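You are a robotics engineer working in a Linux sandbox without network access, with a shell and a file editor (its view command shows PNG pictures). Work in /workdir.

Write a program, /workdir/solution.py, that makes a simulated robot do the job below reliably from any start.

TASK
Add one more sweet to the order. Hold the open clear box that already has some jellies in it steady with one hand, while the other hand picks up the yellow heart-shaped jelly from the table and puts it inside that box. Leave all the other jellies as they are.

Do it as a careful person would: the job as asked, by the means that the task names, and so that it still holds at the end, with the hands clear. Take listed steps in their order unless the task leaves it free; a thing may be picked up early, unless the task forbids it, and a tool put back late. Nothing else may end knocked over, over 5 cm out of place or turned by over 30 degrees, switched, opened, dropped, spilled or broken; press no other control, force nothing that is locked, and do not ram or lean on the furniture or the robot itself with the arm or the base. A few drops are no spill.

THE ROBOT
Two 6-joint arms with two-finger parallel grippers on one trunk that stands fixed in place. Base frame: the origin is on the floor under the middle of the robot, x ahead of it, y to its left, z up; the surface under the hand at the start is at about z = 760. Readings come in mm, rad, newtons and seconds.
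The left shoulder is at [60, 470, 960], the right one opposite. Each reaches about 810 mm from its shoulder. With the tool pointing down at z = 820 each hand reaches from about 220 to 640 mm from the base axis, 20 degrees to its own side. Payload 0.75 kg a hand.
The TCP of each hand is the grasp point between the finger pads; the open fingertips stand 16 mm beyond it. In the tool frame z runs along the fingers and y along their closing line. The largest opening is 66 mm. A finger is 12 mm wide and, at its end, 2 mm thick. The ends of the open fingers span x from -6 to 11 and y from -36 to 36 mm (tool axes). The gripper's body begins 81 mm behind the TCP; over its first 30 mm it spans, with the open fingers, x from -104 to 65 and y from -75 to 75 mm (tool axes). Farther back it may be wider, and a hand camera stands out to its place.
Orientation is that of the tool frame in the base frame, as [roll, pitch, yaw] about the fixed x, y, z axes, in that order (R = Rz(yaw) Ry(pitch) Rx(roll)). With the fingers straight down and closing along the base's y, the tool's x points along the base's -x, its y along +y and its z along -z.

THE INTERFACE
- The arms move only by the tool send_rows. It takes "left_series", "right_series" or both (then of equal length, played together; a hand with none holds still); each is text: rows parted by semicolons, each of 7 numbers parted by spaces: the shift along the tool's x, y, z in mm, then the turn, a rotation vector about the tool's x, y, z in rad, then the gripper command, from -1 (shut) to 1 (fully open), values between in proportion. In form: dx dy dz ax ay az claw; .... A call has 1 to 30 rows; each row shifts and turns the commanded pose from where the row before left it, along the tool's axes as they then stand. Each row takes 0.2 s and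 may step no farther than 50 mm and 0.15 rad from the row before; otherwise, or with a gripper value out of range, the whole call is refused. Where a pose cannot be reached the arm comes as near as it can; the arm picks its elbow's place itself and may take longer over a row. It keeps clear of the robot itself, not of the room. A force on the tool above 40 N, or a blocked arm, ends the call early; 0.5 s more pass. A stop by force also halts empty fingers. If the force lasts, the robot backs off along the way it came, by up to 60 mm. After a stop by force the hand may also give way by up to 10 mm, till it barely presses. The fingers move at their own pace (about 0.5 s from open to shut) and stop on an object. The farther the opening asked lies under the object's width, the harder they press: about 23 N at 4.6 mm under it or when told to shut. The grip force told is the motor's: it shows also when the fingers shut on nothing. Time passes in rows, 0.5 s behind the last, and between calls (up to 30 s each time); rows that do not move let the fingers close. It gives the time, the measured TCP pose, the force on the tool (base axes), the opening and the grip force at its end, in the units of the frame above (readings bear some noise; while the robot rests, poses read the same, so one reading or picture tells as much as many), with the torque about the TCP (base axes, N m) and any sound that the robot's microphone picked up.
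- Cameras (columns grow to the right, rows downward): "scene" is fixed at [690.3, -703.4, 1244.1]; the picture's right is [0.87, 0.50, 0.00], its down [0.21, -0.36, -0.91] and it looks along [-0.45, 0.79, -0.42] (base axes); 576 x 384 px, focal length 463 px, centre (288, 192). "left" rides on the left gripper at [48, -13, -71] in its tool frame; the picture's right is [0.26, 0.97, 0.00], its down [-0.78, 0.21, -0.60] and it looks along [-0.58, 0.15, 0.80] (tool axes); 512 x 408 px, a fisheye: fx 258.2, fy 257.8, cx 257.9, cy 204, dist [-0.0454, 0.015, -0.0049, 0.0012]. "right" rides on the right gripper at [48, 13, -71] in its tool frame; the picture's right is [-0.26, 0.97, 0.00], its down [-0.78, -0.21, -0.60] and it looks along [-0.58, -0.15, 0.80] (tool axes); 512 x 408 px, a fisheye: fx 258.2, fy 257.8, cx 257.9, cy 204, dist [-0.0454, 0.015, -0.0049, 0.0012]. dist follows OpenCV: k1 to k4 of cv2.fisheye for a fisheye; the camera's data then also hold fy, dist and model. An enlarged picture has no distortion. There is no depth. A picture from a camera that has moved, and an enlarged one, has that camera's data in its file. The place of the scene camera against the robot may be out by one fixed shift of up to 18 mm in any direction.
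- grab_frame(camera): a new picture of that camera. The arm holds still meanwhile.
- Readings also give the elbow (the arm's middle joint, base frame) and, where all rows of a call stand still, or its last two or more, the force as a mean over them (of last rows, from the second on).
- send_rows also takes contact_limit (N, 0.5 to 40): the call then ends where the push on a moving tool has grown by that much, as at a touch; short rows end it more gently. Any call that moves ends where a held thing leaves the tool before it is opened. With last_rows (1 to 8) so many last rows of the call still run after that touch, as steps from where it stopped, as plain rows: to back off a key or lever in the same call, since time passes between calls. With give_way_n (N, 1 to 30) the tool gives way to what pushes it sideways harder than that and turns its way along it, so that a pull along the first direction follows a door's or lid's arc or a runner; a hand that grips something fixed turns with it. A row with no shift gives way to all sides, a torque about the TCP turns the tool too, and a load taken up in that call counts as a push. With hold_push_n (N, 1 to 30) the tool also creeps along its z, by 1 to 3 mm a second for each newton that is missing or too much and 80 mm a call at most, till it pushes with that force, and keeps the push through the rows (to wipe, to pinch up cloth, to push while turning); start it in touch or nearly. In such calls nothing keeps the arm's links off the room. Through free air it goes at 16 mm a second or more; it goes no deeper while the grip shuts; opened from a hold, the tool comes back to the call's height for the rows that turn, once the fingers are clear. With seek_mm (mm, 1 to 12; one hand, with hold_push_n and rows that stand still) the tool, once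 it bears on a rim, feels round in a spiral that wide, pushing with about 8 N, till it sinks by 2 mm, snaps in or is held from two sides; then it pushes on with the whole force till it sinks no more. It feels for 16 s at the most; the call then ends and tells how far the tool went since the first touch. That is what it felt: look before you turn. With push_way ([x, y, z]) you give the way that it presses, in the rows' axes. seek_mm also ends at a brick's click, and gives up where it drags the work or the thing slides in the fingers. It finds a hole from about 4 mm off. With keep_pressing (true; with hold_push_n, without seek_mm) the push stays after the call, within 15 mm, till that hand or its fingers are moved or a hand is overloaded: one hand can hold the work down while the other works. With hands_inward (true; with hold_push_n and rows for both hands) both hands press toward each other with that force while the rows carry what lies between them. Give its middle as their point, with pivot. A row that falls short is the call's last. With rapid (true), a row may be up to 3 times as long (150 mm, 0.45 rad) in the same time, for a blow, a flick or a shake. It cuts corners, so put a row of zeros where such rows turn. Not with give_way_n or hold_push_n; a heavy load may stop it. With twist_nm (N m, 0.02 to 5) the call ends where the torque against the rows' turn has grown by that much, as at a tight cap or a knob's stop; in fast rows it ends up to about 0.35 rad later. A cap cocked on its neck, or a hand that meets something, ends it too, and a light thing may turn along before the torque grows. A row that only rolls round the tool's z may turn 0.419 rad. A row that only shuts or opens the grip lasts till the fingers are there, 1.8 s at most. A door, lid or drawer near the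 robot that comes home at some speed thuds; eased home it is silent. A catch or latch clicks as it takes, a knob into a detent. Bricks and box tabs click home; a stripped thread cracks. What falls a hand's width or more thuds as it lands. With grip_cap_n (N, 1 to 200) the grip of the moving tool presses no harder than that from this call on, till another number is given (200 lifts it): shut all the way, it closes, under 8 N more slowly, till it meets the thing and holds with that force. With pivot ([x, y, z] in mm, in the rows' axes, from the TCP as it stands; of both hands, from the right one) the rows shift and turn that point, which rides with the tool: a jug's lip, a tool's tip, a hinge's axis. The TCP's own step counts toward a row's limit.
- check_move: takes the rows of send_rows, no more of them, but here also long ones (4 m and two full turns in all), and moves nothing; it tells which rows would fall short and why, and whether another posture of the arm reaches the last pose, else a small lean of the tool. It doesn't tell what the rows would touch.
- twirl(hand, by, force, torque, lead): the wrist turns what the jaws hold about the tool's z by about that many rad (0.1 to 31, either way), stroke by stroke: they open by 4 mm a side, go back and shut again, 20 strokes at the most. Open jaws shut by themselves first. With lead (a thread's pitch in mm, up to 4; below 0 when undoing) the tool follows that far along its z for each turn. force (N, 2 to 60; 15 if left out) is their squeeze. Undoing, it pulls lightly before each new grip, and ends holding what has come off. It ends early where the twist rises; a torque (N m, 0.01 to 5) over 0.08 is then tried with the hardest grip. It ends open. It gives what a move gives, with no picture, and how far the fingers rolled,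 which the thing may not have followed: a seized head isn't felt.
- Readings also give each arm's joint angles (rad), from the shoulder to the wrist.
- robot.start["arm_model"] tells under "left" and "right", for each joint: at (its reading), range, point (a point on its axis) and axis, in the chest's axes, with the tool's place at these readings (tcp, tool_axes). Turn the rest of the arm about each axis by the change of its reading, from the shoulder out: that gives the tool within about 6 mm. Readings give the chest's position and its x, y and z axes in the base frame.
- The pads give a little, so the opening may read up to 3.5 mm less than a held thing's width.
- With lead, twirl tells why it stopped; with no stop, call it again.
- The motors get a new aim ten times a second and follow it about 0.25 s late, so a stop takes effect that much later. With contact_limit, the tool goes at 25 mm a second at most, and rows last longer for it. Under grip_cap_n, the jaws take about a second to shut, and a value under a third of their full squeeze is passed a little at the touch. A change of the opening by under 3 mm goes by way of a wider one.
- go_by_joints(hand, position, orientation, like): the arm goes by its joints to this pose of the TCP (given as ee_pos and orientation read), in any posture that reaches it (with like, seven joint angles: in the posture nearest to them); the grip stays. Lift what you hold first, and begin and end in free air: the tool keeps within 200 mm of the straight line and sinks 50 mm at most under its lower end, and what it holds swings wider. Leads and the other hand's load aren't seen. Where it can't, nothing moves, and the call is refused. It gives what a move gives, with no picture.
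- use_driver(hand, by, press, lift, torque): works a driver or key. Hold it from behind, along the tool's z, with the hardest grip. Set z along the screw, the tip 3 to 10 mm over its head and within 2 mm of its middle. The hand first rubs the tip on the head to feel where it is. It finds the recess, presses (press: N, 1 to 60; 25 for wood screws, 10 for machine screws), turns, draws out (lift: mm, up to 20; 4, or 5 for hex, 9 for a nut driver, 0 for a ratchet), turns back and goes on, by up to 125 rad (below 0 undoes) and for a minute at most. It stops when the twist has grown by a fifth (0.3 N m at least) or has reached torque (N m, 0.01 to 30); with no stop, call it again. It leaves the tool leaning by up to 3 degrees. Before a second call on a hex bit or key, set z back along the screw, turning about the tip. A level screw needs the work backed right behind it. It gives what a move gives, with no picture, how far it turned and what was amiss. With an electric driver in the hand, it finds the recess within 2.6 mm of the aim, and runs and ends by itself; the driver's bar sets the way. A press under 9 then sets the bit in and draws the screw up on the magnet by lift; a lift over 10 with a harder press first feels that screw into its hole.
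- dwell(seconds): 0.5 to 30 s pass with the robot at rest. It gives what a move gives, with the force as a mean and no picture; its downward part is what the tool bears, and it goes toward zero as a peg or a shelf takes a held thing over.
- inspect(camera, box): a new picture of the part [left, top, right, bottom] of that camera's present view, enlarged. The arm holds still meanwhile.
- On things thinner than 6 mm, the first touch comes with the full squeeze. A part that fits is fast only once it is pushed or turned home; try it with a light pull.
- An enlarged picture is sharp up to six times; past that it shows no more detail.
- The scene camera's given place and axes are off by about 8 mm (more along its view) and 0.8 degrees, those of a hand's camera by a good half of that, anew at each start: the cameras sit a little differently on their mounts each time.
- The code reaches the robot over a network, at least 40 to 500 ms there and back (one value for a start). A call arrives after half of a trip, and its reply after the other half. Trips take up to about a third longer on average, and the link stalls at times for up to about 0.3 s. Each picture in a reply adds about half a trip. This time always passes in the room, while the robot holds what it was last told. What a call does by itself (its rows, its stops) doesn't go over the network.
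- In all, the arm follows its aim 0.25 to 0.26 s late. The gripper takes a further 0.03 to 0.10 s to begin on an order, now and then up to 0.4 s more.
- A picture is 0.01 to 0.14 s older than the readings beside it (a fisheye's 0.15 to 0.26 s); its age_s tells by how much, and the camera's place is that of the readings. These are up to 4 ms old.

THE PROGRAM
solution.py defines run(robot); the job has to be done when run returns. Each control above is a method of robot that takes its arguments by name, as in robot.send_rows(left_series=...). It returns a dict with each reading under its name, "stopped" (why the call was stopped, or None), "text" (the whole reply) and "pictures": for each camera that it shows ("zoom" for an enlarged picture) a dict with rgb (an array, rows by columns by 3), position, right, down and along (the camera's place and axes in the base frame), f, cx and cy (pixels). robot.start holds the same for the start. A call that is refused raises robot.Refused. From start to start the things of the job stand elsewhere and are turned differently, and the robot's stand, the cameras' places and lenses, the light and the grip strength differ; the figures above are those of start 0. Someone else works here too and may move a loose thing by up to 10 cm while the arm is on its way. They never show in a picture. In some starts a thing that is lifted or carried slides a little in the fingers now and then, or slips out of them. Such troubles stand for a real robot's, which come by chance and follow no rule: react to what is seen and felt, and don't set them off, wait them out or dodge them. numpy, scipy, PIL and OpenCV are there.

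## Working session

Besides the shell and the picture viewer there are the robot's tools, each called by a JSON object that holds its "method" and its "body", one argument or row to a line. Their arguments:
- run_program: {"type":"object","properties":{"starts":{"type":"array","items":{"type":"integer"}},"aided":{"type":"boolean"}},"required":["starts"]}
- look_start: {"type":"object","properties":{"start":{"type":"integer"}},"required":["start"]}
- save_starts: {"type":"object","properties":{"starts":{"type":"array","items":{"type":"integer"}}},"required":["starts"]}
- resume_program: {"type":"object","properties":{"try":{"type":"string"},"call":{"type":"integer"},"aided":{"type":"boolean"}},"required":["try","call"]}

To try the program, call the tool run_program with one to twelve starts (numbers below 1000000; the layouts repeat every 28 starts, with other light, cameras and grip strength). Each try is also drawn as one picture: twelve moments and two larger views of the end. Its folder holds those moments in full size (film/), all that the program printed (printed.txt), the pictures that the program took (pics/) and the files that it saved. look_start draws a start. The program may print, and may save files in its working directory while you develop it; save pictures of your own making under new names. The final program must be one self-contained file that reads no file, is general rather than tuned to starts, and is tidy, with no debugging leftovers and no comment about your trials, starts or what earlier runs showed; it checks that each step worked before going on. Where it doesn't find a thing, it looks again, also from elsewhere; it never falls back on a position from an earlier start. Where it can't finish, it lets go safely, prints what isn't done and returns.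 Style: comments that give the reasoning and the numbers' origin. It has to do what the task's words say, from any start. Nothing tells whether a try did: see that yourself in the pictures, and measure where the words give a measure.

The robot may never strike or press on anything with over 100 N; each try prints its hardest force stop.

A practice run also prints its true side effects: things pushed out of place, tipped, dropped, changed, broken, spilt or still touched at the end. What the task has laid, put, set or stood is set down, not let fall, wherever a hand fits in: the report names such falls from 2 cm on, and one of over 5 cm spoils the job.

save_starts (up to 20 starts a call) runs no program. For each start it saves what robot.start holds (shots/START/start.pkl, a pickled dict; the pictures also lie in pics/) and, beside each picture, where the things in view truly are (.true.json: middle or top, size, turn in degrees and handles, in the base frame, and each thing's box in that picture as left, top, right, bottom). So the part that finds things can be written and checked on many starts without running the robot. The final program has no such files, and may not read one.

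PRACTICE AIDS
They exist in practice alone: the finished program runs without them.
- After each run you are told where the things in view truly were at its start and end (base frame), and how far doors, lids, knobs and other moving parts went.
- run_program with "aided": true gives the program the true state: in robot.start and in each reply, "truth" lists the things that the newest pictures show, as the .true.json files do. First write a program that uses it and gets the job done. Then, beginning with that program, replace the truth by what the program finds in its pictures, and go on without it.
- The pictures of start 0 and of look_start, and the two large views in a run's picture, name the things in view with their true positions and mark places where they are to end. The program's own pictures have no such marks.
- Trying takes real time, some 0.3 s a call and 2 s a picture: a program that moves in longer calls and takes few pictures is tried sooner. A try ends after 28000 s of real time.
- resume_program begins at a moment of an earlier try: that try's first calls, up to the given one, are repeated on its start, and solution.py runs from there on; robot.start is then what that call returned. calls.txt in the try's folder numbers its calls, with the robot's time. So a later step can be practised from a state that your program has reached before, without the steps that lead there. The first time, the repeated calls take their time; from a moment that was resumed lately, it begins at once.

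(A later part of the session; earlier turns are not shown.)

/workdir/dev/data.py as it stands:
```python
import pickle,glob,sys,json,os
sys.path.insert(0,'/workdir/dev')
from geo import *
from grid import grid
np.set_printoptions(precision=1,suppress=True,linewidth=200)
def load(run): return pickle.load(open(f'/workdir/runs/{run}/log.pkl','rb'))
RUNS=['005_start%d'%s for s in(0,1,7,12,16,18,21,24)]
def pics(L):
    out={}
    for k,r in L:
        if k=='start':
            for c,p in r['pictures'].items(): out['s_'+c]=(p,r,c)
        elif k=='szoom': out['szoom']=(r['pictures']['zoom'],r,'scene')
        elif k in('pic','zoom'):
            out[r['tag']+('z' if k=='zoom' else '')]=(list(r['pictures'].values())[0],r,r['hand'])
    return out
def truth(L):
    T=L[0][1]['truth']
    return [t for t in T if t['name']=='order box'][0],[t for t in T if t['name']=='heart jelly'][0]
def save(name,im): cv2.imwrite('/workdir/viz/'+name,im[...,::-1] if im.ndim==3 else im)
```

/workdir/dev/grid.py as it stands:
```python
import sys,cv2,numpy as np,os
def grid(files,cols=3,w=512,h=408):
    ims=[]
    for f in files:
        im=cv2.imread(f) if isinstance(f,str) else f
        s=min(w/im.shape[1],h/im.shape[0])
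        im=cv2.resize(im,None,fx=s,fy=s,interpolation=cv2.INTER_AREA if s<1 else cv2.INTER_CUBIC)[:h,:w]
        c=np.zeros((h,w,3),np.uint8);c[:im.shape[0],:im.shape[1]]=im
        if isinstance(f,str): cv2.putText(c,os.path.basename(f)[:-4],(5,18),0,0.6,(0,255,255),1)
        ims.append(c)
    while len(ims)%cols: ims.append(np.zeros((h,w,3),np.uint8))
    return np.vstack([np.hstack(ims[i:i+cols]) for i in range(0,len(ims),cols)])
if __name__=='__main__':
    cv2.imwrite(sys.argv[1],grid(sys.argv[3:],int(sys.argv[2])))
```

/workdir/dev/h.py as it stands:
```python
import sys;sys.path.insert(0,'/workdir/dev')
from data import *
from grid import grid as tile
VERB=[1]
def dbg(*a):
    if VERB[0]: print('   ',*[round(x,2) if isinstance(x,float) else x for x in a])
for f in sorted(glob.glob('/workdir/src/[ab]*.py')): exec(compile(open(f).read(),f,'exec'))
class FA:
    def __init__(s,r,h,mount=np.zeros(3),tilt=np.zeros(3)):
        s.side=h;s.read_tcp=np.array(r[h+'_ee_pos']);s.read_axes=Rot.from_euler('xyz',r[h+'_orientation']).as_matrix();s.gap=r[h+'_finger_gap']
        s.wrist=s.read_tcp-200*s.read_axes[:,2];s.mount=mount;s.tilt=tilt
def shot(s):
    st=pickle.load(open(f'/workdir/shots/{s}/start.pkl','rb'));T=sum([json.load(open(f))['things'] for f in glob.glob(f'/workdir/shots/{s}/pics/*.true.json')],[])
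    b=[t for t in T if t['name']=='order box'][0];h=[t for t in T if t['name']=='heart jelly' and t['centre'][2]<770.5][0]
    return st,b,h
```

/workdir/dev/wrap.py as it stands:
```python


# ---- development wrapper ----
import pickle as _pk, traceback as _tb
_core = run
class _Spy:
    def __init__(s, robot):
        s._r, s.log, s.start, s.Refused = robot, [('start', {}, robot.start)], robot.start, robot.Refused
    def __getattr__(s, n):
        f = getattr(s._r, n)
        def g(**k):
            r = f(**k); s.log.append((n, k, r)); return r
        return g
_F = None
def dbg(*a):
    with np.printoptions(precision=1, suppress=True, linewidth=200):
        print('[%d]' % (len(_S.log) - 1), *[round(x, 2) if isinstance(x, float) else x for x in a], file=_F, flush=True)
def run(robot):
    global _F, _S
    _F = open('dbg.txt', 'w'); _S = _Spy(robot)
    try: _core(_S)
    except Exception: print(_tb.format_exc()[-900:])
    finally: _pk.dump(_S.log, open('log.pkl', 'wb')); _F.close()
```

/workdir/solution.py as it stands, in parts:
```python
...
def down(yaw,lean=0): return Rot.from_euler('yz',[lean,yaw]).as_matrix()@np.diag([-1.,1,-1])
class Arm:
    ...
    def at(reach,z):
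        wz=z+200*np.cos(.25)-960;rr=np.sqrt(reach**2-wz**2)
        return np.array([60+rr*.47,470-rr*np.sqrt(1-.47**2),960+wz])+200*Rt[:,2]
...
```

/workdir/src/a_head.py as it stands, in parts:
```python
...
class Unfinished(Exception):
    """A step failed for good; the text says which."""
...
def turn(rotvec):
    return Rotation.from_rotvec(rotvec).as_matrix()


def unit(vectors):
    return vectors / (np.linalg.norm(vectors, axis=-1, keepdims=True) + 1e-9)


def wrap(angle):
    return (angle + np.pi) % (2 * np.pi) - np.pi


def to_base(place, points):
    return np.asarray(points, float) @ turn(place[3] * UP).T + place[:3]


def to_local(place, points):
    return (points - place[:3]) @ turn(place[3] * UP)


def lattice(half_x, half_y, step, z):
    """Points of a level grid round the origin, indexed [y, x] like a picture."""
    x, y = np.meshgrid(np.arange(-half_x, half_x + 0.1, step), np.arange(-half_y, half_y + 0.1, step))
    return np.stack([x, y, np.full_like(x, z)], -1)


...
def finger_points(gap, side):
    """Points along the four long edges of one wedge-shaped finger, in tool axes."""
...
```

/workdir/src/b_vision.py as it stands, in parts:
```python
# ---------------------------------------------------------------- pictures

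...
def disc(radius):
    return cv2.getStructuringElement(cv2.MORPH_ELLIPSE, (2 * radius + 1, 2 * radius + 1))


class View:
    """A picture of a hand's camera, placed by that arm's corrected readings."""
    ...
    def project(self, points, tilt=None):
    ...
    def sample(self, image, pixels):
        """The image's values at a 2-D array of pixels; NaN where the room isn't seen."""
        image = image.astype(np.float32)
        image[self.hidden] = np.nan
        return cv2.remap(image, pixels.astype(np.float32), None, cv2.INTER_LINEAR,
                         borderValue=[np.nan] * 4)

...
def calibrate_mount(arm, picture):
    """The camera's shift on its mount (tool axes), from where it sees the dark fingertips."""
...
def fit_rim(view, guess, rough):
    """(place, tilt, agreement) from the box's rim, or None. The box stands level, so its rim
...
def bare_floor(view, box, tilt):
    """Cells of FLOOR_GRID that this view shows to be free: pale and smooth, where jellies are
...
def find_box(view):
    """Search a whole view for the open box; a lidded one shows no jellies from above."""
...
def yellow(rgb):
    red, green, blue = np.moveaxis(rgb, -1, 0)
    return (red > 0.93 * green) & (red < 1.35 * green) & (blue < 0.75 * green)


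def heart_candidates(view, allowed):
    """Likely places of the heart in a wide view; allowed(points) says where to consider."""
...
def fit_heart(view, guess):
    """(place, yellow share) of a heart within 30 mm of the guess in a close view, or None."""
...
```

View /workdir/viz/a.png

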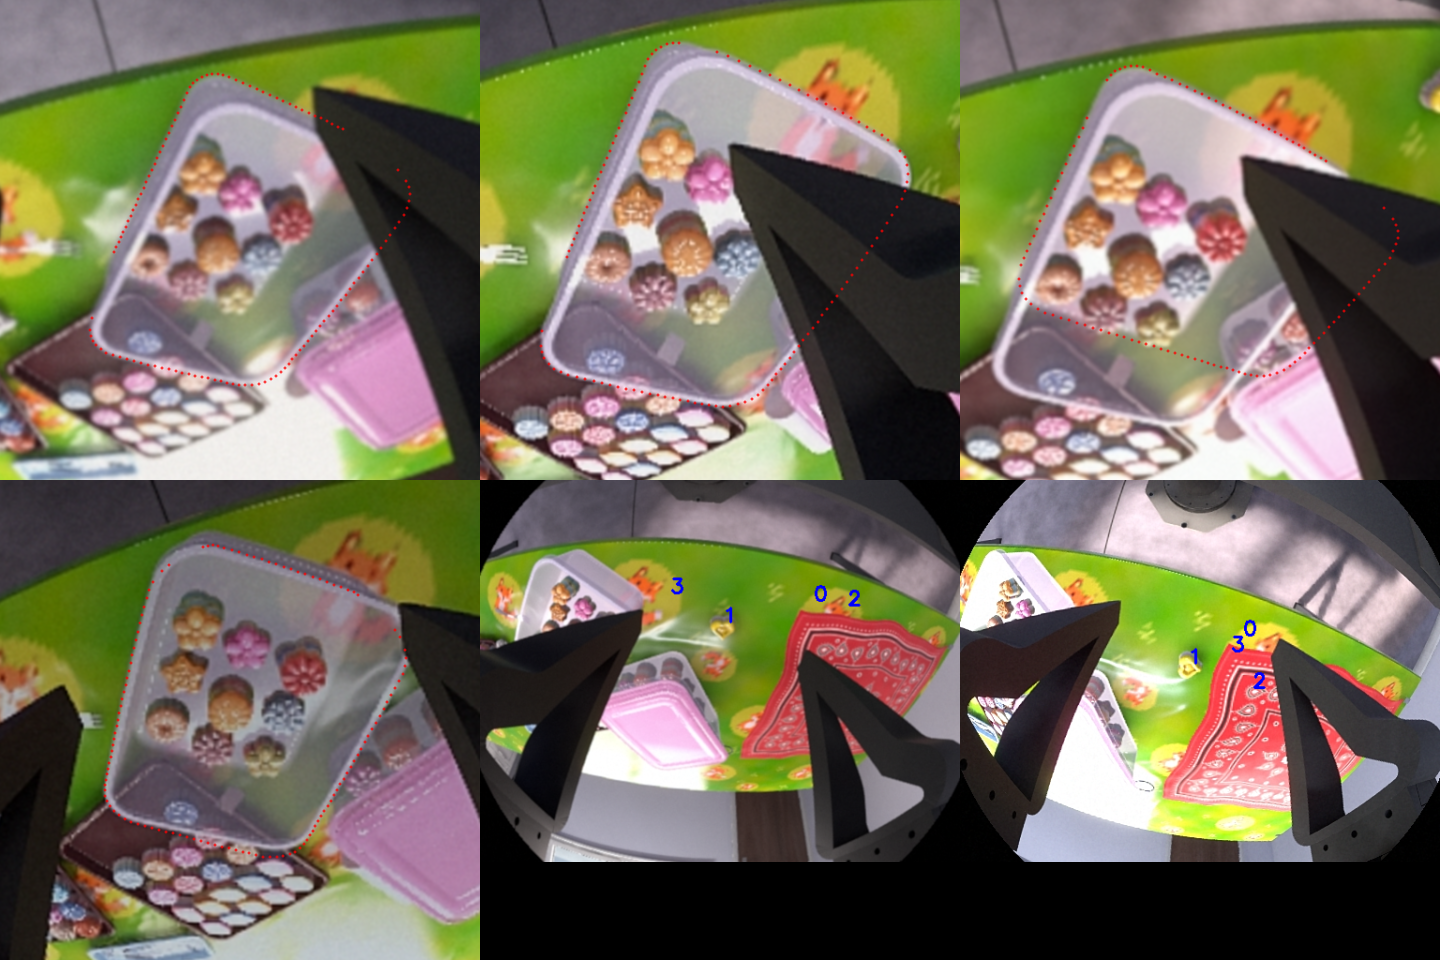

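```bash
cd /workdir; cat > src/c_arm.py <<'E'
# ---------------------------------------------------------------- the arms

HAND_LENGTH = 200.0  # wrist to TCP, from the arm model
OPEN = 66.0
# Shoulder to wrist is 606 mm at full stretch. Beyond about 590 the elbow's friction reads as
# a force near the 40 N at which the robot stops, so farther places are reached by leaning.
REACH = 587.0
# Half the angle by which friction lets each joint trail its aim, taken on the low side.
SLACK = np.radians([0.1, 0.8, 0.25, 0.0, 0.1, 0.0])


def pointing_down(yaw):
    return turn(yaw * UP) @ np.diag([-1.0, 1.0, -1.0])


def lean_into_reach(axes, to_shoulder, length, reach):
    """Lean tool axes toward the shoulder, about a point on the tool's axis `length` ahead of
    the wrist, by just as much as brings the wrist within reach (law of cosines)."""
    distance = np.linalg.norm(to_shoulder, axis=-1, keepdims=True)
    allowed = np.arccos(np.clip((distance ** 2 + length ** 2 - reach ** 2) / (2 * distance * length), -1, 1))
    actual = np.arccos(-(unit(to_shoulder) @ axes[:, 2]))[..., None]
    return turn(unit(np.cross(to_shoulder, axes[:, 2])) * np.maximum(actual - allowed, 0)) @ axes


class Arm:
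    """One arm with its camera. Poses given to it and told by it are corrected ones: the
    readings, turned about the wrist by the tilt that its pictures of the box have shown."""

    def __init__(self, robot, side):
        self.robot, self.side = robot, side
        joints = np.array(robot.start["arm_model"][side]["point"]) + robot.start["chest position"]
        self.shoulder = joints[1]
        self.upper, self.fore = np.linalg.norm(np.diff(joints[[1, 3, 5]], axis=0), axis=1)
        self.mount, self.tilt = np.zeros(3), np.zeros(3)
        self.box = None  # the box's place as this arm sees it
        self.opening = OPEN
        self.read(robot.start)
        self.aim, self.slack = self.angles(self.read_tcp, self.read_axes), np.zeros(6)

    def read(self, reply):
        self.read_tcp = np.array(reply[self.side + "_ee_pos"], float)
        self.read_axes = Rotation.from_euler("xyz", reply[self.side + "_orientation"]).as_matrix()
        self.wrist = self.read_tcp - HAND_LENGTH * self.read_axes[:, 2]
        self.gap = reply[self.side + "_finger_gap"]

    @property
    def axes(self):
        return turn(self.tilt) @ self.read_axes

    @property
    def tcp(self):
        return self.wrist + HAND_LENGTH * self.axes[:, 2]

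    def angles(self, tcp, axes):
        """Waist, shoulder (from upright), elbow (from straight) and the three wrist angles."""
        x, y, z = tcp - HAND_LENGTH * axes[:, 2] - self.shoulder
        cosine = (x * x + y * y + z * z - self.upper ** 2 - self.fore ** 2) / (2 * self.upper * self.fore)
        waist, elbow = np.arctan2(y, x), np.arccos(np.clip(cosine, -1, 1))
        shoulder = np.arctan2(np.hypot(x, y), z) - np.angle(self.upper + self.fore * np.exp(1j * elbow))
        forearm = Rotation.from_euler("ZY", [waist, shoulder + elbow])
        return np.r_[waist, shoulder, elbow, (forearm.inv() * Rotation.from_matrix(axes)).as_euler("ZYZ")]

    def pose(self, angles):
        upper_arm = Rotation.from_euler("ZY", angles[:2])
        forearm = upper_arm * Rotation.from_euler("Y", angles[2])
        axes = (forearm * Rotation.from_euler("ZYZ", angles[3:])).as_matrix()
        wrist = self.shoulder + upper_arm.apply(self.upper * UP) + forearm.apply(self.fore * UP)
        return wrist + HAND_LENGTH * axes[:, 2], axes

    def reaching(self, point, axes, ahead=0.0):
        """The pose nearest to these axes that has the point `ahead` of the TCP."""
        # Near full stretch a few mm of reach take a big swing of the elbow, which upsets the
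        # height. So there the elbow stays as it is and the lean makes up the difference.
        reach = np.linalg.norm(self.wrist - self.shoulder)
        reach = reach if abs(reach - REACH) < 3 else REACH
        axes = lean_into_reach(axes, self.shoulder - point, HAND_LENGTH + ahead, reach)
        return point - ahead * axes[:, 2], axes

    def yaw_within_range(self, point, yaw):
        """The last joint turns 175 degrees either way; 12 are left for leaning and corrections."""
        x, y, _ = point - self.shoulder
        return np.clip(yaw, *(np.arctan2(y, x) + np.radians([-163, 163])))

    def send(self, rows, **options):
        """Play rows of shift and turn; tells whether they ran to their end."""
        claw = 2 * self.opening / OPEN - 1
        for first in range(0, len(rows), 30):
            series = ";".join(" ".join("%.5f" % value for value in (*row, claw))
                              for row in rows[first:first + 30])
            reply = self.robot.send_rows(**{self.side + "_series": series}, **options)
            self.read(reply)
            if reply["stopped"]:  # the robot goes on from where it stands
                dbg('STOP', reply["stopped"])
                self.aim, self.slack = self.angles(self.read_tcp, self.read_axes), np.zeros(6)
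                return False
        return True

    def move(self, tcp, axes, pace):
        """One straight move, `pace` mm a row. A joint that reverses is first sent through its
        slack; else it would stand still while the others swing the hand off its line."""
        tilt = turn(self.tilt)
        read_axes = tilt.T @ axes
        read_tcp = tcp + HAND_LENGTH * (read_axes - axes)[:, 2]
        start, goal = self.angles(self.read_tcp, self.read_axes), self.angles(read_tcp, read_axes)
        count = 1 + int(max(np.linalg.norm(read_tcp - self.read_tcp) / pace, abs(goal - start).sum() / 0.09))
        rows, last = [], start
        for share in np.arange(1, count + 1) / count:
            now = self.angles(self.read_tcp + share * (read_tcp - self.read_tcp),
                              self.pose(start + share * (goal - start))[1])
            slack = np.clip(self.slack + 6 * (now - last), -SLACK, SLACK)
            aim = self.aim + now - last + slack - self.slack
            (old_tcp, old_axes), (new_tcp, new_axes) = self.pose(self.aim), self.pose(aim)
            rows.append([*(new_tcp - old_tcp) @ old_axes,
                         *Rotation.from_matrix(old_axes.T @ new_axes).as_rotvec()])
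            self.aim, self.slack, last = aim, slack, now
        return self.send(rows + [np.zeros(6)] * 2)  # pictures are up to 0.26 s old: come to rest

    def go(self, tcp, axes, pace=20.0, tolerance=8.0, tries=3):
        """Move, and make up what the soft joints fall short by; tells whether it got there."""
        for _ in range(tries):
            self.move(tcp, axes, pace)
            dbg(' go', self.side, tcp, self.tcp - tcp, 'reach %.0f' % np.linalg.norm(self.wrist - self.shoulder), self.gap)
            if np.linalg.norm(self.tcp - tcp) < tolerance:
                return True
        return False

    def rise_to(self, height, pace=12.0):
        if self.tcp[2] < height - 5:
            self.go(*self.reaching(np.r_[self.tcp[:2], height], self.axes), pace)

    def set_fingers(self, opening, **options):
        self.opening = min(opening, OPEN)
        self.send([np.zeros(6)] * 6, **options)
        dbg('fingers', self.side, self.gap)

    def picture(self):
        return self.robot.grab_frame(camera=self.side)["pictures"][self.side]

    def look(self):
        return View(self.picture(), self)

    def look_closely(self, view, point, radius):
        """An enlarged view round a point; `view` is a wide one from the present pose."""
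        height, width = view.hidden.shape
        half = min(view.lens["f"] * radius / np.linalg.norm(view.origin - point), 150)
        column, row = np.clip(view.project(point), half, [width - half, height - half])
        frame = [int(column - half), int(row - half), int(column + half), int(row + half)]
        return View(self.robot.inspect(camera=self.side, box=frame)["pictures"]["zoom"], self)


E
cat > src/d_plan.py <<'E'
# ---------------------------------------------------------------- where the hand fits

GRIP_HEIGHT = 23.0  # TCP over the heart's foot: the fingertips end 7 mm over the table
GRIP_DEPTH = 12.0  # the heart's middle then lies this far beyond the TCP
NARROW_WAY = np.radians(51)  # from the heart's point: one pad on a flank, one on a lobe, 37 mm
RELEASE_GAP = 46.0
STACK_TOP = 48.0  # two jellies on each other, the highest that the box holds
LID_TOP = 112.0  # the lidded boxes, the tallest things on the table


def hand_points(gap):
    """Points on the fingers and the underside of the gripper, in tool axes."""
    patches = [(2.5, 0, 20, 76, -73),  # middle x, y, half sizes, z: the fingers' rail,
               (56, -13, 12, 12, -70),  # the hand's camera,
               (-30, 0, 8, 12, -87), (-86, 0, 24, 24, -97)]  # a bracket and what it carries
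    body = [lattice(half_x, half_y, 8, z) + [x, y, 0] for x, y, half_x, half_y, z in patches]
    return np.vstack([part.reshape(-1, 3) for part in [finger_points(gap, -1), finger_points(gap, 1), *body]])


def beyond_wall(points):
    """How far points (box axes) lie outside the box's sloping inner wall; inside is negative."""
    share = np.clip(points[..., 2] / RIM_TOP, 0, 1)
    half_x, half_y, radius = (low + (high - low) * share for low, high in zip(BOX_FOOT, RIM_INNER))
    x, y = abs(points[..., 0]) - half_x + radius, abs(points[..., 1]) - half_y + radius
    return np.hypot(np.maximum(x, 0), np.maximum(y, 0)) + np.minimum(np.maximum(x, y), 0) - radius


def distance_to(taken, grid, points):
    """Level distance from points to the cells of a grid that are taken; inside is negative."""
    step = grid[0, 1, 0] - grid[0, 0, 0]
    if not taken.any():
        return np.full(points.shape[:-1], 1000.0)
    distance = np.where(taken, 0.5 - ndimage.distance_transform_edt(taken),
                        ndimage.distance_transform_edt(~taken) - 0.5)
    cells = (points - grid[0, 0]) / step
    return step * ndimage.map_coordinates(distance, [cells[..., 1], cells[..., 0]], order=1, mode="nearest")


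def plan_setting_down(free, shoulder):
    """Where the heart goes, all in box axes: (its middle, tool axes, clearance).

    The fingers close across the box with the camera away from the shoulder, as that is the
    only way that the hand can lean toward the shoulder without its camera meeting the rim.
    """
    hand = hand_points(RELEASE_GAP) - GRIP_DEPTH * UP
    circle = 20 * np.exp(1j * np.arange(12) * np.pi / 6)
    heart = np.vstack([np.c_[circle.real, circle.imag, np.full(12, z)] for z in (11, -4)])
    spots = FLOOR_GRID[::1, ::3].reshape(-1, 3)
    spots = spots[(distance_to(~free, FLOOR_GRID, spots) > 16) & (beyond_wall(spots) < -20)]
    if not len(spots):
        raise Unfinished("the box has no free floor for the heart")
    plans = []
    for drop in (2, 5, 8, 11):  # the heart's lowest point over the floor as the fingers open
        for yaw, roll in np.radians([(90, 0), (82, 0), (98, 0), (90, 8), (90, -8)]):
            upright = pointing_down(yaw) @ turn([roll, 0, 0])
            middles = spots.copy()
            for _ in range(2):  # a leaning heart hangs lower, which in turn changes the lean
                axes = lean_into_reach(upright, shoulder - middles, HAND_LENGTH + GRIP_DEPTH, REACH)
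                middles[:, 2] = FLOOR_TOP + drop - (axes[:, 2] @ heart.T).min(1)
            points = middles[:, None] + np.vstack([heart, hand]) @ axes.transpose(0, 2, 1)
            wall = np.maximum(-beyond_wall(points), points[..., 2] - RIM_TOP - 1).min(1)
            near = points[:, points[..., 2].min(0) < STACK_TOP + 20]
            jellies = np.maximum(distance_to(~free, FLOOR_GRID, near), near[..., 2] - STACK_TOP)
            jellies[:, len(heart):] -= 3  # a finger could topple a stack: it keeps farther off
            room = np.minimum(wall, jellies.min(1))
            best = room.argmax()
            merit = min(room[best], 4) + 0.05 * room[best] - 0.1 * drop - abs(roll)
            plans.append((merit, middles[best], axes[best], room[best]))
    return max(plans, key=lambda plan: plan[0])[1:]


def plan_grip(arm, heart, views, wanted_yaw):
    """The tool's yaw against the heart's own. Of the four grips across its narrow way, take
    one that keeps the hand off the boxes, and of those the one nearest to the wanted yaw."""
    # A place at rim height is clear if any view shows cloth behind it. Boxes are milky, cloth
    # has little blue; what lies nearer to the robot than all cloth is off the table.
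    grid = lattice(160, 160, 4, 0.0) + [*heart[:2], TABLE + RIM_TOP]
    clear = np.zeros(grid.shape[:2], bool)
    for view in views:
        top = view.sample(view.rgb, view.project(grid))
        cloth = top[..., 2] < 0.65 * top.max(2)
        clear |= cloth | (grid[..., 0] < grid[0, cloth.any(0).argmax(), 0])
    tall = cv2.morphologyEx((~clear).astype(np.uint8), cv2.MORPH_OPEN, disc(6)) > 0
    tall |= beyond_wall(to_local(arm.box, grid)) < 6
    grips = []
    for across in np.array([NARROW_WAY, -NARROW_WAY]) + np.pi / 2:
        for yaw in heart[3] + across + np.pi * np.arange(-5, 3):
            if arm.yaw_within_range(heart[:3], yaw) == yaw:
                tcp, axes = arm.reaching(heart[:3] + GRIP_HEIGHT * UP, pointing_down(yaw))
                points = tcp + hand_points(OPEN) @ axes.T
                room = np.maximum(distance_to(tall, grid, points), points[:, 2] - heart[2] - LID_TOP).min()
                grips.append((min(room, 25) - 3 * abs(yaw - wanted_yaw), yaw))
                dbg('grip', np.degrees(yaw), room)
    return max(grips)[1]


E
cat > src/e_job.py <<'E'
# ---------------------------------------------------------------- the job

CLEAR = TABLE + 160  # TCP height at which fingers and heart pass 25 mm over every box
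BOX_GRIP, HEART_GRIP = 15, 8  # N: firm on the wall, gentle on the jelly
HOLDING_GAP = 15  # fingers that stand farther apart than this have the heart between them


class Job:
    def __init__(self, robot):
        self.robot = robot
        self.picker, self.holder = Arm(robot, "left"), Arm(robot, "right")
        self.free = None  # free cells of the box's floor before the heart goes in
        self.yellow_before = None
        self.spot = None  # the heart's middle and the tool axes for setting it down, in box axes

    def calibrate(self):
        """Find each camera's place on its mount; another background helps if the tips don't show."""
        for arm in (self.holder, self.picker):
            mount = calibrate_mount(arm, self.robot.start["pictures"][arm.side])
            for x in (380, 440):
                if mount is None:
                    arm.go(*arm.reaching(np.array([x, arm.shoulder[1] / 2, TABLE + 240]), pointing_down(0)))
                    mount = calibrate_mount(arm, arm.picture())
            if mount is None:
                raise Unfinished(f"the {arm.side} camera doesn't show its fingertips")
            arm.mount = mount

    # ---- the box

    def accept_box(self, arm, view, fit):
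        """Take a fit of the rim as this arm's knowledge, with the box's y toward the picker."""
        box, tilt, _ = fit
        if to_local(box, self.picker.shoulder)[1] < 0:
            box[3] += np.pi
        box[3] = wrap(box[3])
        arm.box = box
        arm.tilt = view.tilt = tilt

    def track_box(self, arm):
        """Fit the rim again from the present pose; False if the box is no longer there."""
        view = arm.look()
        fit = fit_rim(view, arm.box, rough=False)
        if fit is None or np.linalg.norm(fit[0][:3] - arm.box[:3]) > 15:
            return False
        self.accept_box(arm, view, fit)
        return True

    def view_box(self, arm, side):
        """Look at the whole box from above, between the fingers, with the camera over the box's
        end on this side (1: toward the picker). Gives the view, or None."""
        for distance in (210, 180, 240):
            point = to_base(arm.box, [0, 20 * side, RIM_TOP])
            yaw = arm.yaw_within_range(point, arm.box[3] - np.pi + side * np.pi / 2)
            arm.go(*arm.reaching(point, pointing_down(yaw), distance), tolerance=20)
            view = arm.look()
            fit = find_box(view)
            if fit is not None:
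                self.accept_box(arm, view, fit)
                if fit[2] > 0.75:
                    return view
        return None

    def search_box(self):
        """Find the box with the holding hand: from where it is, then from other places."""
        arm = self.holder
        for post in (None, (400, -150), (450, -300), (450, -50), (330, -250)):
            if post is not None:
                arm.go(*arm.reaching(np.array([*post, TABLE]), pointing_down(0), 330), tolerance=20)
            view = arm.look()
            fit = find_box(view)
            if fit is not None:
                self.accept_box(arm, view, fit)
                view = self.view_box(arm, 1)
                if view is not None:
                    return view
        raise Unfinished("the open box wasn't found")

    def hold_pose(self, rise):
        """Astride the long wall on the holder's side, well away from the picker's end, with the
        fingertips 20 mm under the rim."""
        arm = self.holder
        side = np.sign(to_local(arm.box, arm.shoulder)[0])
        point = to_base(arm.box, [side * (RIM_INNER[0] + 1), -55, RIM_TOP - 4 + rise])
        return arm.reaching(point, pointing_down(arm.box[3] - np.pi / 2))

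    def hold_box(self):
        """Pinch the wall, looking again at each stage of the way down."""
        arm = self.holder
        for _ in range(4):
            view = self.search_box()
            self.free = bare_floor(view, arm.box, arm.tilt)[0]
            for rise in (130, 60, 25, 0):
                arm.go(*self.hold_pose(rise), pace=15 if rise > 50 else 8, tolerance=2 + rise / 15)
                if not self.track_box(arm):
                    break
            else:
                arm.go(*self.hold_pose(-2), pace=5, tolerance=1.5)
                arm.set_fingers(20)
                arm.set_fingers(0, grip_cap_n=BOX_GRIP)
                if self.box_is_held():
                    return
                arm.set_fingers(OPEN)
            arm.rise_to(CLEAR)
        raise Unfinished("the box's wall couldn't be gripped")

    def box_is_held(self):
        arm = self.holder
        return arm.gap < 12 and self.track_box(arm) and np.linalg.norm(arm.tcp - self.hold_pose(0)[0]) < 12

    def choose_spot(self):
        """Look into the box with the picking hand while it is still empty."""
        arm = self.picker
        arm.box = self.holder.box.copy()
        view = self.view_box(arm, -1)
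        if view is None:
            raise Unfinished("the picking hand doesn't see the box")
        self.free |= bare_floor(view, arm.box, arm.tilt)[0]
        self.before = self.floor_state(view)
        middle, axes, room = plan_setting_down(self.free, to_local(arm.box, arm.shoulder))
        dbg('plan', middle, np.degrees(Rotation.from_matrix(axes @ pointing_down(0)).as_euler('xyz')), room)
        self.spot = middle, axes
        return room

    def floor_state(self, view):
        top = view.sample(view.rgb, view.project(to_base(self.picker.box, FLOOR_GRID)))
        return yellow(top), *bare_floor(view, self.picker.box, view.tilt)

    def heart_in_box(self):
        """Whether a patch of the heart's size has turned yellow or been covered since the first look."""
        view = self.view_box(self.picker, -1)
        if view is None:
            return False
        (was_yellow, was_free, was_seen), (is_yellow, is_free, is_seen) = self.before, self.floor_state(view)
        new = was_seen & is_seen & (is_yellow & ~was_yellow | was_free & ~is_free)
        area = cv2.morphologyEx(new.astype(np.uint8), cv2.MORPH_OPEN, disc(5), borderValue=0).sum() * FLOOR_STEP ** 2
        dbg('new area', area)
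        return area > 500  # the heart covers 1200 mm2

    # ---- the heart

    def on_table(self, points):
        """Places outside the order box that the picker can get at."""
        outside = beyond_wall(to_local(self.picker.box, points)) > 12
        return outside & (np.linalg.norm((points - self.picker.shoulder)[..., :2], axis=-1) < 700)

    def search_heart(self):
        """Scan the table from a few posts; gives the heart's place and the views taken."""
        arm, views = self.picker, []
        for post in ((400, 150), (330, 60), (430, 280), (520, 150), (300, 250), (560, 330)):
            point = np.array([*post, TABLE])
            yaw = arm.yaw_within_range(point, arm.box[3] - 1.5 * np.pi)
            arm.go(*arm.reaching(point, pointing_down(yaw), 260), tolerance=20)
            views.append(arm.look())
            for guess in heart_candidates(views[-1], self.on_table):
                fit = fit_heart(arm.look_closely(views[-1], guess[:3] + 12 * UP, 60), guess)
                if fit is not None and fit[1] > 0.5:
                    return fit[0], views
        raise Unfinished("the yellow heart wasn't found on the table")

    def pick_heart(self):
        """One go at taking the heart. It may be moved meanwhile, so look at each stage."""
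        arm = self.picker
        heart, views = self.search_heart()
        for shift in ([40, -30, 0], [0, 0, 0]):
            point = heart[:3] + shift
            yaw = arm.yaw_within_range(point, -2.0 if shift[0] else -0.6)
            arm.go(*arm.reaching(point, pointing_down(yaw), 230), tolerance=20)
            views.append(arm.look())
        yaw = plan_grip(arm, heart, views, arm.box[3] - 1.5 * np.pi)
        for rise in (140, 60, 25, 0):
            goal = arm.reaching(heart[:3] + (GRIP_HEIGHT - GRIP_DEPTH + rise) * UP, pointing_down(yaw), GRIP_DEPTH)
            arm.go(*goal, pace=15 if rise > 50 else 8, tolerance=2 + rise / 15, tries=3 if rise else 2)
            fit = fit_heart(arm.look(), heart)
            if fit is None:
                return False
            moved, turned = np.linalg.norm(fit[0][:3] - heart[:3]), wrap(fit[0][3] - heart[3])
            if moved > 6 + rise / 5 or abs(turned) > 0.25:
                return False
            heart, yaw = fit[0], yaw + turned
        off = (heart[:3] + (GRIP_HEIGHT - GRIP_DEPTH) * UP - arm.tcp) @ arm.axes - GRIP_DEPTH * UP
        dbg('grip off', off)
        if np.any(abs(off) > [4, 7, 4]):
            return False
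        self.in_hand = off * [1, 0, 1]
        arm.set_fingers(0, grip_cap_n=HEART_GRIP)
        return HOLDING_GAP < arm.gap < 45

    def spot_pose(self, rise):
        """The pose with the heart this high over its spot. The way in slants by a third of the
        lean, which shares the room gained higher up between the rim and the jellies."""
        arm = self.picker
        middle, axes = self.spot
        point = to_base(arm.box, middle - axes @ self.in_hand + rise * unit(2 * UP - axes[:, 2]))
        return arm.reaching(point, turn(arm.box[3] * UP) @ axes, GRIP_DEPTH)

    def set_heart_down(self):
        """Carry the heart over the rim and lower it; stops early if it is lost on the way."""
        arm = self.picker
        arm.rise_to(CLEAR)
        for rise in (135, 100, 55, 25, 10, 0):
            if arm.gap < HOLDING_GAP:
                return
            arm.go(*self.spot_pose(rise), pace=15 if rise > 50 else 5, tolerance=2.5 + rise / 15,
                   tries=3 if rise > 20 else 1)
            if rise > 20 and not self.track_box(arm):
                dbg('NO TRACK')
        arm.look()
        dbg('release at', to_local(arm.box, arm.tcp + arm.axes @ (self.in_hand + GRIP_DEPTH * UP)))
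        arm.set_fingers(RELEASE_GAP)
        arm.look()
        for rise in (40, 135):
            arm.go(*self.spot_pose(rise), pace=8)

    def put_heart_in(self):
        arm = self.picker
        for _ in range(6):
            picked = self.pick_heart()
            if picked:
                self.set_heart_down()
            else:
                arm.set_fingers(OPEN)
            arm.rise_to(CLEAR)
            arm.opening = OPEN
            if picked and self.heart_in_box():
                return
        raise Unfinished("the heart couldn't be brought into the box")

    def stand_by(self, arm):
        """Open, rise and wait on the arm's own side."""
        if arm.opening < OPEN:
            arm.set_fingers(RELEASE_GAP)
        arm.rise_to(CLEAR)
        arm.opening = OPEN
        point = np.array([340, 0.5 * arm.shoulder[1], TABLE + 270])
        arm.go(*arm.reaching(point, pointing_down(0)), tolerance=30)

    def work(self):
        self.calibrate()
        self.stand_by(self.picker)
        self.hold_box()
        if self.choose_spot() < -3:
            raise Unfinished("the free part of the box is out of reach")
        self.put_heart_in()


def run(robot):
    job = Job(robot)
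    try:
        job.work()
    except (Unfinished, robot.Refused) as trouble:
        print(f"Not done: the heart is not in the box, because {trouble}.")
    job.stand_by(job.picker)
    job.stand_by(job.holder)
E
cat > dev/build.sh <<'E'
cd /workdir; cat src/[a-e]_*.py dev/wrap.py > solution.py; python -c "import solution"
E
sed -i 's/\[ab\]\*/[a-e]_*/' dev/h.py
cat > /tmp/t5.py <<'E'
exec(open('/workdir/dev/h.py').read())
import time
R=HEART_RINGS[0][:,:2];print('centroid',[cv2.moments(R.astype('f4'))[k]/cv2.moments(R.astype('f4'))['m00'] for k in('m10','m01')],cv2.moments(R.astype('f4'))['m00'])
for a in range(0,91,5):
    d=np.array([np.cos(np.radians(a)),np.sin(np.radians(a))]);x=np.array([-d[1],d[0]]);p=R@d
    print(a,np.array([np.ptp(p),p.max(),p.min(),R[p.argmax()]@x,R[p.argmin()]@x,(R@x).min(),(R@x).max()]))
J=np.array([[-52,41],[-5,26],[45,25],[-50,-14],[-3,-29],[49,-30],[-52,-70],[-3,-84],[49,-80]])
free=np.linalg.norm(FLOOR_GRID[:,:,None,:2]-J,axis=-1).min(2)>20.5
for b in((430,-47),(430,-97),(480,-47),(480,-97),(430,-147),(480,-197)):
    t=time.time();m,ax,room=plan_setting_down(free,to_local(np.array([*b,760,np.radians(55)]),np.array([60,470,960])))
    print(b,m,np.degrees(Rotation.from_matrix(ax@pointing_down(0)).as_euler('xyz')),room,time.time()-t)
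st=shot(0)[0]
class Rb: start=st
a=Arm(Rb,'left');print(a.aim*100,st['left_joint angles'],a.pose(a.aim)[0],a.read_tcp)
E
python /tmp/t5.py
```

```text
centroid [-0.7257633460142091, -2.5407853718729243e-16] 1188.5327507039267
0 [ 39.8  22.5 -17.3  -0.8  -8.4 -21.5  21.5]
5 [ 40.6  22.5 -18.   -1.2  -8.4 -21.1  21.8]
10 [ 41.   22.3 -18.7  -3.1  -6.8 -20.6  22.1]
15 [ 41.3  22.  -19.4  -5.1  -6.7 -20.1  22.3]
20 [ 41.4  21.4 -19.9  -7.   -6.5 -19.5  22.4]
25 [ 41.2  20.8 -20.4  -8.8  -6.2 -19.   22.5]
30 [ 40.8  19.9 -20.9 -10.6  -4.4 -18.4  22.5]
35 [ 40.2  18.9 -21.3 -12.3  -4.1 -17.8  22.4]
40 [ 39.6  17.9 -21.7 -12.1  -3.8 -17.3  22.2]
45 [ 38.8  16.8 -22.    5.1  -3.5 -16.8  22. ]
50 [ 39.5  17.3 -22.2   6.3  -1.6 -17.9  21.7]
55 [ 40.2  17.8 -22.4   6.1  -1.2 -18.9  21.3]
60 [ 40.9  18.4 -22.5   6.   -0.8 -19.9  20.9]
65 [ 41.5  19.  -22.5   7.3  -0.4 -20.8  20.4]
70 [ 42.   19.5 -22.4   7.1   1.6 -21.4  19.9]
75 [ 42.4  20.1 -22.3   5.4   2.  -22.   19.4]
80 [ 42.7  20.6 -22.1   5.1   2.3 -22.3  18.7]
85 [ 42.9  21.1 -21.8   4.9   4.2 -22.5  18. ]
90 [ 43.   21.5 -21.5   4.6   4.6 -22.5  17.3]
(430, -47) [16. 78. 16.] [ 0.  0. 90.] 5.0 0.21587347984313965
(430, -97) [28.  74.  18.6] [-5.5  5.7 89.3] 6.516696410845103 0.21178698539733887
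(480, -47) [22. 78. 16.] [ 0.  0. 90.] 5.0 0.2130277156829834
(480, -97) [22.  70.  23.6] [-2.8 14.2 88.7] 4.683137071052734 0.22276711463928223
(430, -147) [22.  64.  30.5] [ 5.3 17.3 82.8] 1.9916043245828519 0.21520614624023438
(480, -197) [28.  88.  33.4] [ 9.1 29.8 84.4] -27.2970286937271 0.24836945533752441
[-105.5   48.5   98.5    0.   168.6 -105.5] [1.054, 0.288, 0.0, 1.183, 0.0, 1.684, 1.054] [ 276.1   88.9 1060.9] [ 276.1   88.9 1060.9]
```

```bash
cd /workdir; python - <<'E'
s=open('src/d_plan.py').read()
s=s.replace('''GRIP_HEIGHT = 23.0  # TCP over the heart's foot: the fingertips end 7 mm over the table
GRIP_DEPTH = 12.0  # the heart's middle then lies this far beyond the TCP
NARROW_WAY = np.radians(51)  # from the heart's point: one pad on a flank, one on a lobe, 37 mm
''','''GRIP_DEPTH = 12.0  # the heart's middle beyond the TCP: the fingertips end 7 mm over the table
# The heart is narrowest, 38 mm, with one pad on a flat flank and one on the opposite lobe.
# The four such grips, in the heart's axes: the middle between the pads, and the tool's yaw.
# In the first two the other flank faces the hand's camera; there the heart juts out 8 mm less.
GRIPS = [(np.array([-0.8, y, 11.0]), np.radians(yaw))
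         for y, yaw in ((-2.9, 135), (2.9, -135), (-2.9, -45), (2.9, 45))]
''')
i=s.index("def plan_setting_down");j=s.index("def plan_grip")
s=s[:i]+'''def plan_setting_down(free, shoulder, heart):
    """The best tool pose for letting go, in box axes: (point GRIP_DEPTH ahead, axes, clearance).
    `heart` holds the heart's points in tool axes.

    The fingers close across the box with the camera away from the shoulder, as that is the
    only way that the hand can lean toward the shoulder without its camera meeting the rim.
    """
    body = np.vstack([heart, hand_points(RELEASE_GAP)]) - GRIP_DEPTH * UP
    spots = FLOOR_GRID[:, ::3].reshape(-1, 3)
    spots = spots[(distance_to(~free, FLOOR_GRID, spots) > 12) & (beyond_wall(spots) < -20)]
    if not len(spots):
        raise Unfinished("the box has no free floor for the heart")
    plans = []
    for drop in (2, 5, 8, 11):  # the heart's lowest point over the floor as the fingers open
        for yaw, roll in np.radians([(90, 0), (82, 0), (98, 0), (90, 8), (90, -8)]):
            upright = pointing_down(yaw) @ turn([roll, 0, 0])
            middles = spots.copy()
            for _ in range(2):  # a leaning heart hangs lower, which in turn changes the lean
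                axes = lean_into_reach(upright, shoulder - middles, HAND_LENGTH + GRIP_DEPTH, REACH)
                middles[:, 2] = FLOOR_TOP + drop - (axes[:, 2] @ body[:len(heart)].T).min(1)
            points = middles[:, None] + body @ axes.transpose(0, 2, 1)
            wall = np.maximum(-beyond_wall(points), points[..., 2] - RIM_TOP - 1)
            low = points[:, points[..., 2].min(0) < STACK_TOP + 20]
            jellies = np.maximum(distance_to(~free, FLOOR_GRID, low), low[..., 2] - STACK_TOP)
            jellies[:, len(heart):] -= 3  # a finger could topple a stack: it keeps farther off
            fingers = body[:, 2] > -80
            rooms = np.array([wall[:, fingers].min(1), wall[:, ~fingers].min(1), jellies.min(1)])
            # The hand is steered to about 3 mm. Less room than that is worth a few mm of drop.
            risk = np.exp(-rooms / 3).sum(0) + 0.05 * drop + 0.5 * abs(roll)
            best = risk.argmin()
            plans.append((risk[best], middles[best], axes[best], rooms[:, best].min()))
    return min(plans, key=lambda plan: plan[0])[1:]


def held_points(heart, tcp, axes):
    """The heart's points in tool axes, once the closing fingers have centred it."""
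    points = (to_base(heart, HEART_RINGS[:, ::5].reshape(-1, 3)) - tcp) @ axes
    return points - [0, (points[:, 1].min() + points[:, 1].max()) / 2, 0]


'''+s[j:]
s=s.replace('''def plan_grip(arm, heart, views, wanted_yaw):
    """The tool's yaw against the heart's own. Of the four grips across its narrow way, take
    one that keeps the hand off the boxes, and of those the one nearest to the wanted yaw."""''','''def plan_grip(arm, heart, views, cramped):
    """The grip's point (heart axes) and yaw. First the hand must keep off the boxes; next, if
    the box is cramped, the heart should jut out little; last, it should need little turning."""''')
i=s.index("    grips = []")
s=s[:i]+'''    grips = []
    for number, (point, across) in enumerate(GRIPS):
        for yaw in wrap(heart[3] + across) - np.array([0, 2 * np.pi]):
            if arm.yaw_within_range(heart[:3], yaw) == yaw:
                tcp, axes = arm.reaching(to_base(heart, point), pointing_down(yaw), GRIP_DEPTH)
                points = tcp + hand_points(OPEN) @ axes.T
                room = np.maximum(distance_to(tall, grid, points), points[:, 2] - heart[2] - LID_TOP).min()
                turning = abs(yaw - arm.box[3] + 1.5 * np.pi)
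                grips.append((min(room, 20) + 8 * (cramped and number < 2) - turning, point, yaw))
                dbg('grip', number, np.degrees(yaw), room)
    return max(grips, key=lambda grip: grip[0])[1:]


'''
open('src/d_plan.py','w').write(s)
s=open('src/e_job.py').read()
i=s.index("        middle, axes, room = plan_setting_down");j=s.index("    def floor_state")
s=s[:i]+'''        point, yaw = GRIPS[0]
        return self.plan_spot(held_points(np.zeros(4), point + GRIP_DEPTH * UP, pointing_down(yaw)))

    def plan_spot(self, heart):
        arm = self.picker
        *self.spot, room = plan_setting_down(self.free, to_local(arm.box, arm.shoulder), heart)
        dbg('plan', self.spot[0], np.degrees(Rotation.from_matrix(self.spot[1] @ pointing_down(0)).as_euler('xyz')), room, heart.min(0), heart.max(0))
        return room

'''+s[j:]
s=s.replace("def choose_spot","def survey_room")
s=s.replace("yaw = plan_grip(arm, heart, views, arm.box[3] - 1.5 * np.pi)","point, yaw = plan_grip(arm, heart, views, cramped)")
s=s.replace("heart[:3] + (GRIP_HEIGHT - GRIP_DEPTH + rise) * UP","to_base(heart, point + rise * UP)")
s=s.replace("(heart[:3] + (GRIP_HEIGHT - GRIP_DEPTH) * UP - arm.tcp)","(to_base(heart, point) - arm.tcp)")
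s=s.replace("        self.in_hand = off * [1, 0, 1]\n        arm.set_fingers(0, grip_cap_n=HEART_GRIP)\n","        held = held_points(heart, arm.tcp, arm.axes)\n        arm.set_fingers(0, grip_cap_n=HEART_GRIP)\n        self.plan_spot(held)\n")
s=s.replace("middle - axes @ self.in_hand +","middle +").replace("(self.in_hand + GRIP_DEPTH * UP)","(GRIP_DEPTH * UP)")
s=s.replace("def pick_heart(self)","def pick_heart(self, cramped)").replace("self.pick_heart()","self.pick_heart(cramped)").replace("def put_heart_in(self)","def put_heart_in(self, cramped)")
s=s.replace('''        if self.choose_spot() < -3:''','''        room = self.survey_room()
        if room < -3:''').replace("self.put_heart_in()","self.put_heart_in(cramped=room < 8)")
open('src/e_job.py','w').write(s)
s=open('/tmp/t5.py').read()
s=s[:s.index("R=HEART")]+s[s.index("J=np"):]
s=s.replace("np.array([60,470,960])))","np.array([60,470,960])),H)").replace("for b in(","for g in(0,1,2):\n  p,y=GRIPS[g];H=held_points(np.zeros(4),p+12*UP,pointing_down(y));print(H.min(0),H.max(0))\n  for b in(")
open('/tmp/t5.py','w').write(s)
E
python /tmp/t5.py; sh dev/build.sh
```

```text
[-23.3 -19.2   5.5] [15.3 19.2 22. ]
(430, -47) [28.  78.  17.6] [-8.  0. 90.] 4.769468160791433 0.24137306213378906
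(430, -97) [22.  72.  17.5] [-4.9  6.7 89.2] 4.817081756762569 0.36408042907714844
(480, -47) [28.  78.  17.5] [-7.5  1.4 89.8] 5.713946331816061 0.3600332736968994
(480, -97) [22.  70.  26.2] [-2.8 14.2 88.6] 4.897448545682291 0.3500058650970459
(430, -147) [16.  68.  31.2] [ 1.5 19.  88.9] 1.8592628057241143 0.3306436538696289
(480, -197) [22.  90.  35.2] [ 9.5 30.  84.5] -25.975385740250147 0.4692814350128174
[-23.  -19.3   5.5] [15.3 19.3 22. ]
(430, -47) [28.  78.  17.6] [-8.  0. 90.] 4.791473217719883 0.27684617042541504
(430, -97) [22.  72.  18.4] [-4.9  6.8 89.2] 5.19201804951615 0.2785468101501465
(480, -47) [28.  78.  17.7] [-7.5  1.4 89.8] 5.914619206851491 0.3430325984954834
(480, -97) [22.  70.  23.7] [-2.8 14.2 88.7] 4.699162724509893 0.38585376739501953
(430, -147) [22.  68.  30.7] [ 1.  18.4 88.9] 1.6797482909324444 0.3795907497406006
(480, -197) [34.  90.  33.4] [ 8.5 28.7 84.2] -27.474504543217925 0.3927464485168457
[-15.3 -19.2   5.5] [23.3 19.2 22. ]
(430, -47) [28.  82.  17.6] [-8.  0. 90.] 5.955689865221128 0.42822980880737305
(430, -97) [22.  72.  18.1] [-4.9  6.8 89.2] 5.1897105707165565 0.2751157283782959
(480, -47) [28.  78.  17.7] [-7.5  1.4 89.8] 5.975295975913461 0.35175609588623047
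(480, -97) [22.  72.  24.9] [-3.  13.7 88.7] 3.5309242215586316 0.4077882766723633
(430, -147) [22.  68.  28.4] [ 5.1 16.3 82.7] 0.7919544896563906 0.41679978370666504
(480, -197) [28.  90.  30.9] [ 9.  29.3 84.3] -28.208123033101955 0.426830530166626
[-105.5   48.5   98.5    0.   168.6 -105.5] [1.054, 0.288, 0.0, 1.183, 0.0, 1.684, 1.054] [ 276.1   88.9 1060.9] [ 276.1   88.9 1060.9]
```

{"method": "run_program", "body": {
  "starts": [3,1,0],
  "aided": true
}}

```text
start 3: the program ran to its end; ended at 143 s after 82 calls; force stops 0; side effects: none; picture: runs/008_start3/film.png
truly, at the start (base frame, mm): order box middle [430.0, -47.0, 808.0], turned 55.0 degrees; heart jelly middle [343.0, 167.0, 769.0]; flower jelly middle [367.0, -66.0, 793.0]; swirl jelly middle [367.0, -66.0, 774.0]; shell jelly middle [451.0, -66.0, 794.0]; star jelly middle [413.0, -96.0, 773.0]; flower jelly middle [406.0, -36.0, 772.0]; daisy jelly middle [435.0, 4.0, 792.0]; rose jelly middle [453.0, -67.0, 773.0]; ring jelly middle [457.0, -130.0, 774.0]; heart jelly middle [435.0, 4.0, 772.0]; barcode sticker middle [540.0, -95.0, 806.0], turned 62.0 degrees; daisy jelly middle [497.0, -98.0, 772.0]; dahlia jelly middle [483.0, -24.0, 773.0]; flower jelly middle [527.0, 129.0, 794.0]; flower jelly middle [528.0, -55.0, 772.0]
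truly, at the end (base frame, mm): order box middle [429.0, -50.0, 808.0], turned 54.0 degrees; heart jelly middle [343.0, 167.0, 769.0]; dessert fork middle [425.0, -255.0, 764.0], turned 76.0 degrees; flower jelly middle [366.0, -68.0, 793.0]; star jelly middle [412.0, -99.0, 773.0]; ring jelly middle [455.0, -133.0, 774.0]; swirl jelly middle [366.0, -68.0, 774.0]; shell jelly middle [450.0, -69.0, 794.0]; flower jelly middle [527.0, 129.0, 794.0]; crumpled tissue middle [508.0, -322.0, 772.0]; rose jelly middle [452.0, -70.0, 773.0]; barcode sticker middle [539.0, -98.0, 806.0], turned 61.0 degrees; daisy jelly middle [496.0, -102.0, 772.0]; flower jelly middle [406.0, -38.0, 772.0]; ring jelly middle [527.0, 128.0, 774.0]; order box lid middle [619.0, 124.0, 870.0], turned 118.0 degrees
Not done: the heart is not in the box, because the box's wall couldn't be gripped.

start 1: the program ran to its end; ended at 163 s after 84 calls; force stops 0; side effects: none; picture: runs/008_start1/film.png
truly, at the start (base frame, mm): order box middle [480.0, -97.0, 808.0], turned 55.0 degrees; heart jelly middle [382.0, 149.0, 769.0]; flower jelly middle [417.0, -116.0, 793.0]; swirl jelly middle [417.0, -116.0, 774.0]; flower jelly middle [456.0, -86.0, 772.0]; star jelly middle [463.0, -146.0, 773.0]; shell jelly middle [501.0, -116.0, 794.0]; daisy jelly middle [485.0, -46.0, 792.0]; heart jelly middle [485.0, -46.0, 772.0]; rose jelly middle [503.0, -117.0, 773.0]; ring jelly middle [507.0, -180.0, 774.0]; dahlia jelly middle [533.0, -74.0, 773.0]; daisy jelly middle [547.0, -148.0, 772.0]; barcode sticker middle [590.0, -145.0, 806.0], turned 62.0 degrees; dessert fork middle [475.0, -305.0, 764.0], turned 76.0 degrees; flower jelly middle [578.0, -105.0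, 772.0]
truly, at the end (base frame, mm): order box middle [479.0, -99.0, 808.0], turned 55.0 degrees; heart jelly middle [382.0, 149.0, 769.0]; flower jelly middle [416.0, -118.0, 793.0]; swirl jelly middle [417.0, -118.0, 774.0]; star jelly middle [463.0, -149.0, 773.0]; dessert fork middle [475.0, -305.0, 764.0], turned 76.0 degrees; shell jelly middle [501.0, -118.0, 794.0]; ring jelly middle [507.0, -182.0, 774.0]; flower jelly middle [456.0, -88.0, 772.0]; rose jelly middle [503.0, -119.0, 773.0]; daisy jelly middle [485.0, -48.0, 792.0]; daisy jelly middle [547.0, -150.0, 772.0]; barcode sticker middle [589.0, -147.0, 806.0], turned 62.0 degrees; heart jelly middle [485.0, -48.0, 772.0]; dahlia jelly middle [533.0, -76.0, 773.0]; crumpled tissue middle [558.0, -372.0, 772.0]
Not done: the heart is not in the box, because the box's wall couldn't be gripped.

start 0: the program ran to its end; ended at 144 s after 77 calls; force stops 0; side effects: none; picture: runs/008_start0/film.png
truly, at the start (base frame, mm): order box middle [430.0, -147.0, 808.0], turned 55.0 degrees; heart jelly middle [428.0, 112.0, 769.0]; flower jelly middle [367.0, -166.0, 793.0]; swirl jelly middle [367.0, -166.0, 774.0]; shell jelly middle [451.0, -166.0, 794.0]; daisy jelly middle [435.0, -96.0, 792.0]; flower jelly middle [406.0, -136.0, 772.0]; star jelly middle [413.0, -196.0, 773.0]; heart jelly middle [435.0, -96.0, 772.0]; rose jelly middle [453.0, -167.0, 773.0]; flower jelly middle [527.0, 29.0, 794.0]; ring jelly middle [457.0, -230.0, 774.0]; dahlia jelly middle [483.0, -124.0, 773.0]; barcode sticker middle [540.0, -195.0, 806.0], turned 62.0 degrees; ring jelly middle [527.0, 28.0, 774.0]; daisy jelly middle [497.0, -198.0, 772.0]
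truly, at the end (base frame, mm): order box middle [429.0, -150.0, 808.0], turned 54.0 degrees; heart jelly middle [428.0, 112.0, 769.0]; flower jelly middle [366.0, -168.0, 793.0]; swirl jelly middle [366.0, -168.0, 774.0]; shell jelly middle [451.0, -169.0, 794.0]; star jelly middle [412.0, -199.0, 773.0]; flower jelly middle [406.0, -138.0, 772.0]; ring jelly middle [455.0, -234.0, 774.0]; daisy jelly middle [435.0, -99.0, 792.0]; rose jelly middle [452.0, -170.0, 773.0]; barcode sticker middle [539.0, -200.0, 806.0], turned 61.0 degrees; heart jelly middle [435.0, -99.0, 772.0]; daisy jelly middle [496.0, -202.0, 772.0]; dessert fork middle [425.0, -355.0, 764.0], turned 76.0 degrees; dahlia jelly middle [483.0, -128.0, 773.0]; flower jelly middle [527.0, -159.0, 772.0]
Not done: the heart is not in the box, because the box's wall couldn't be gripped.
```

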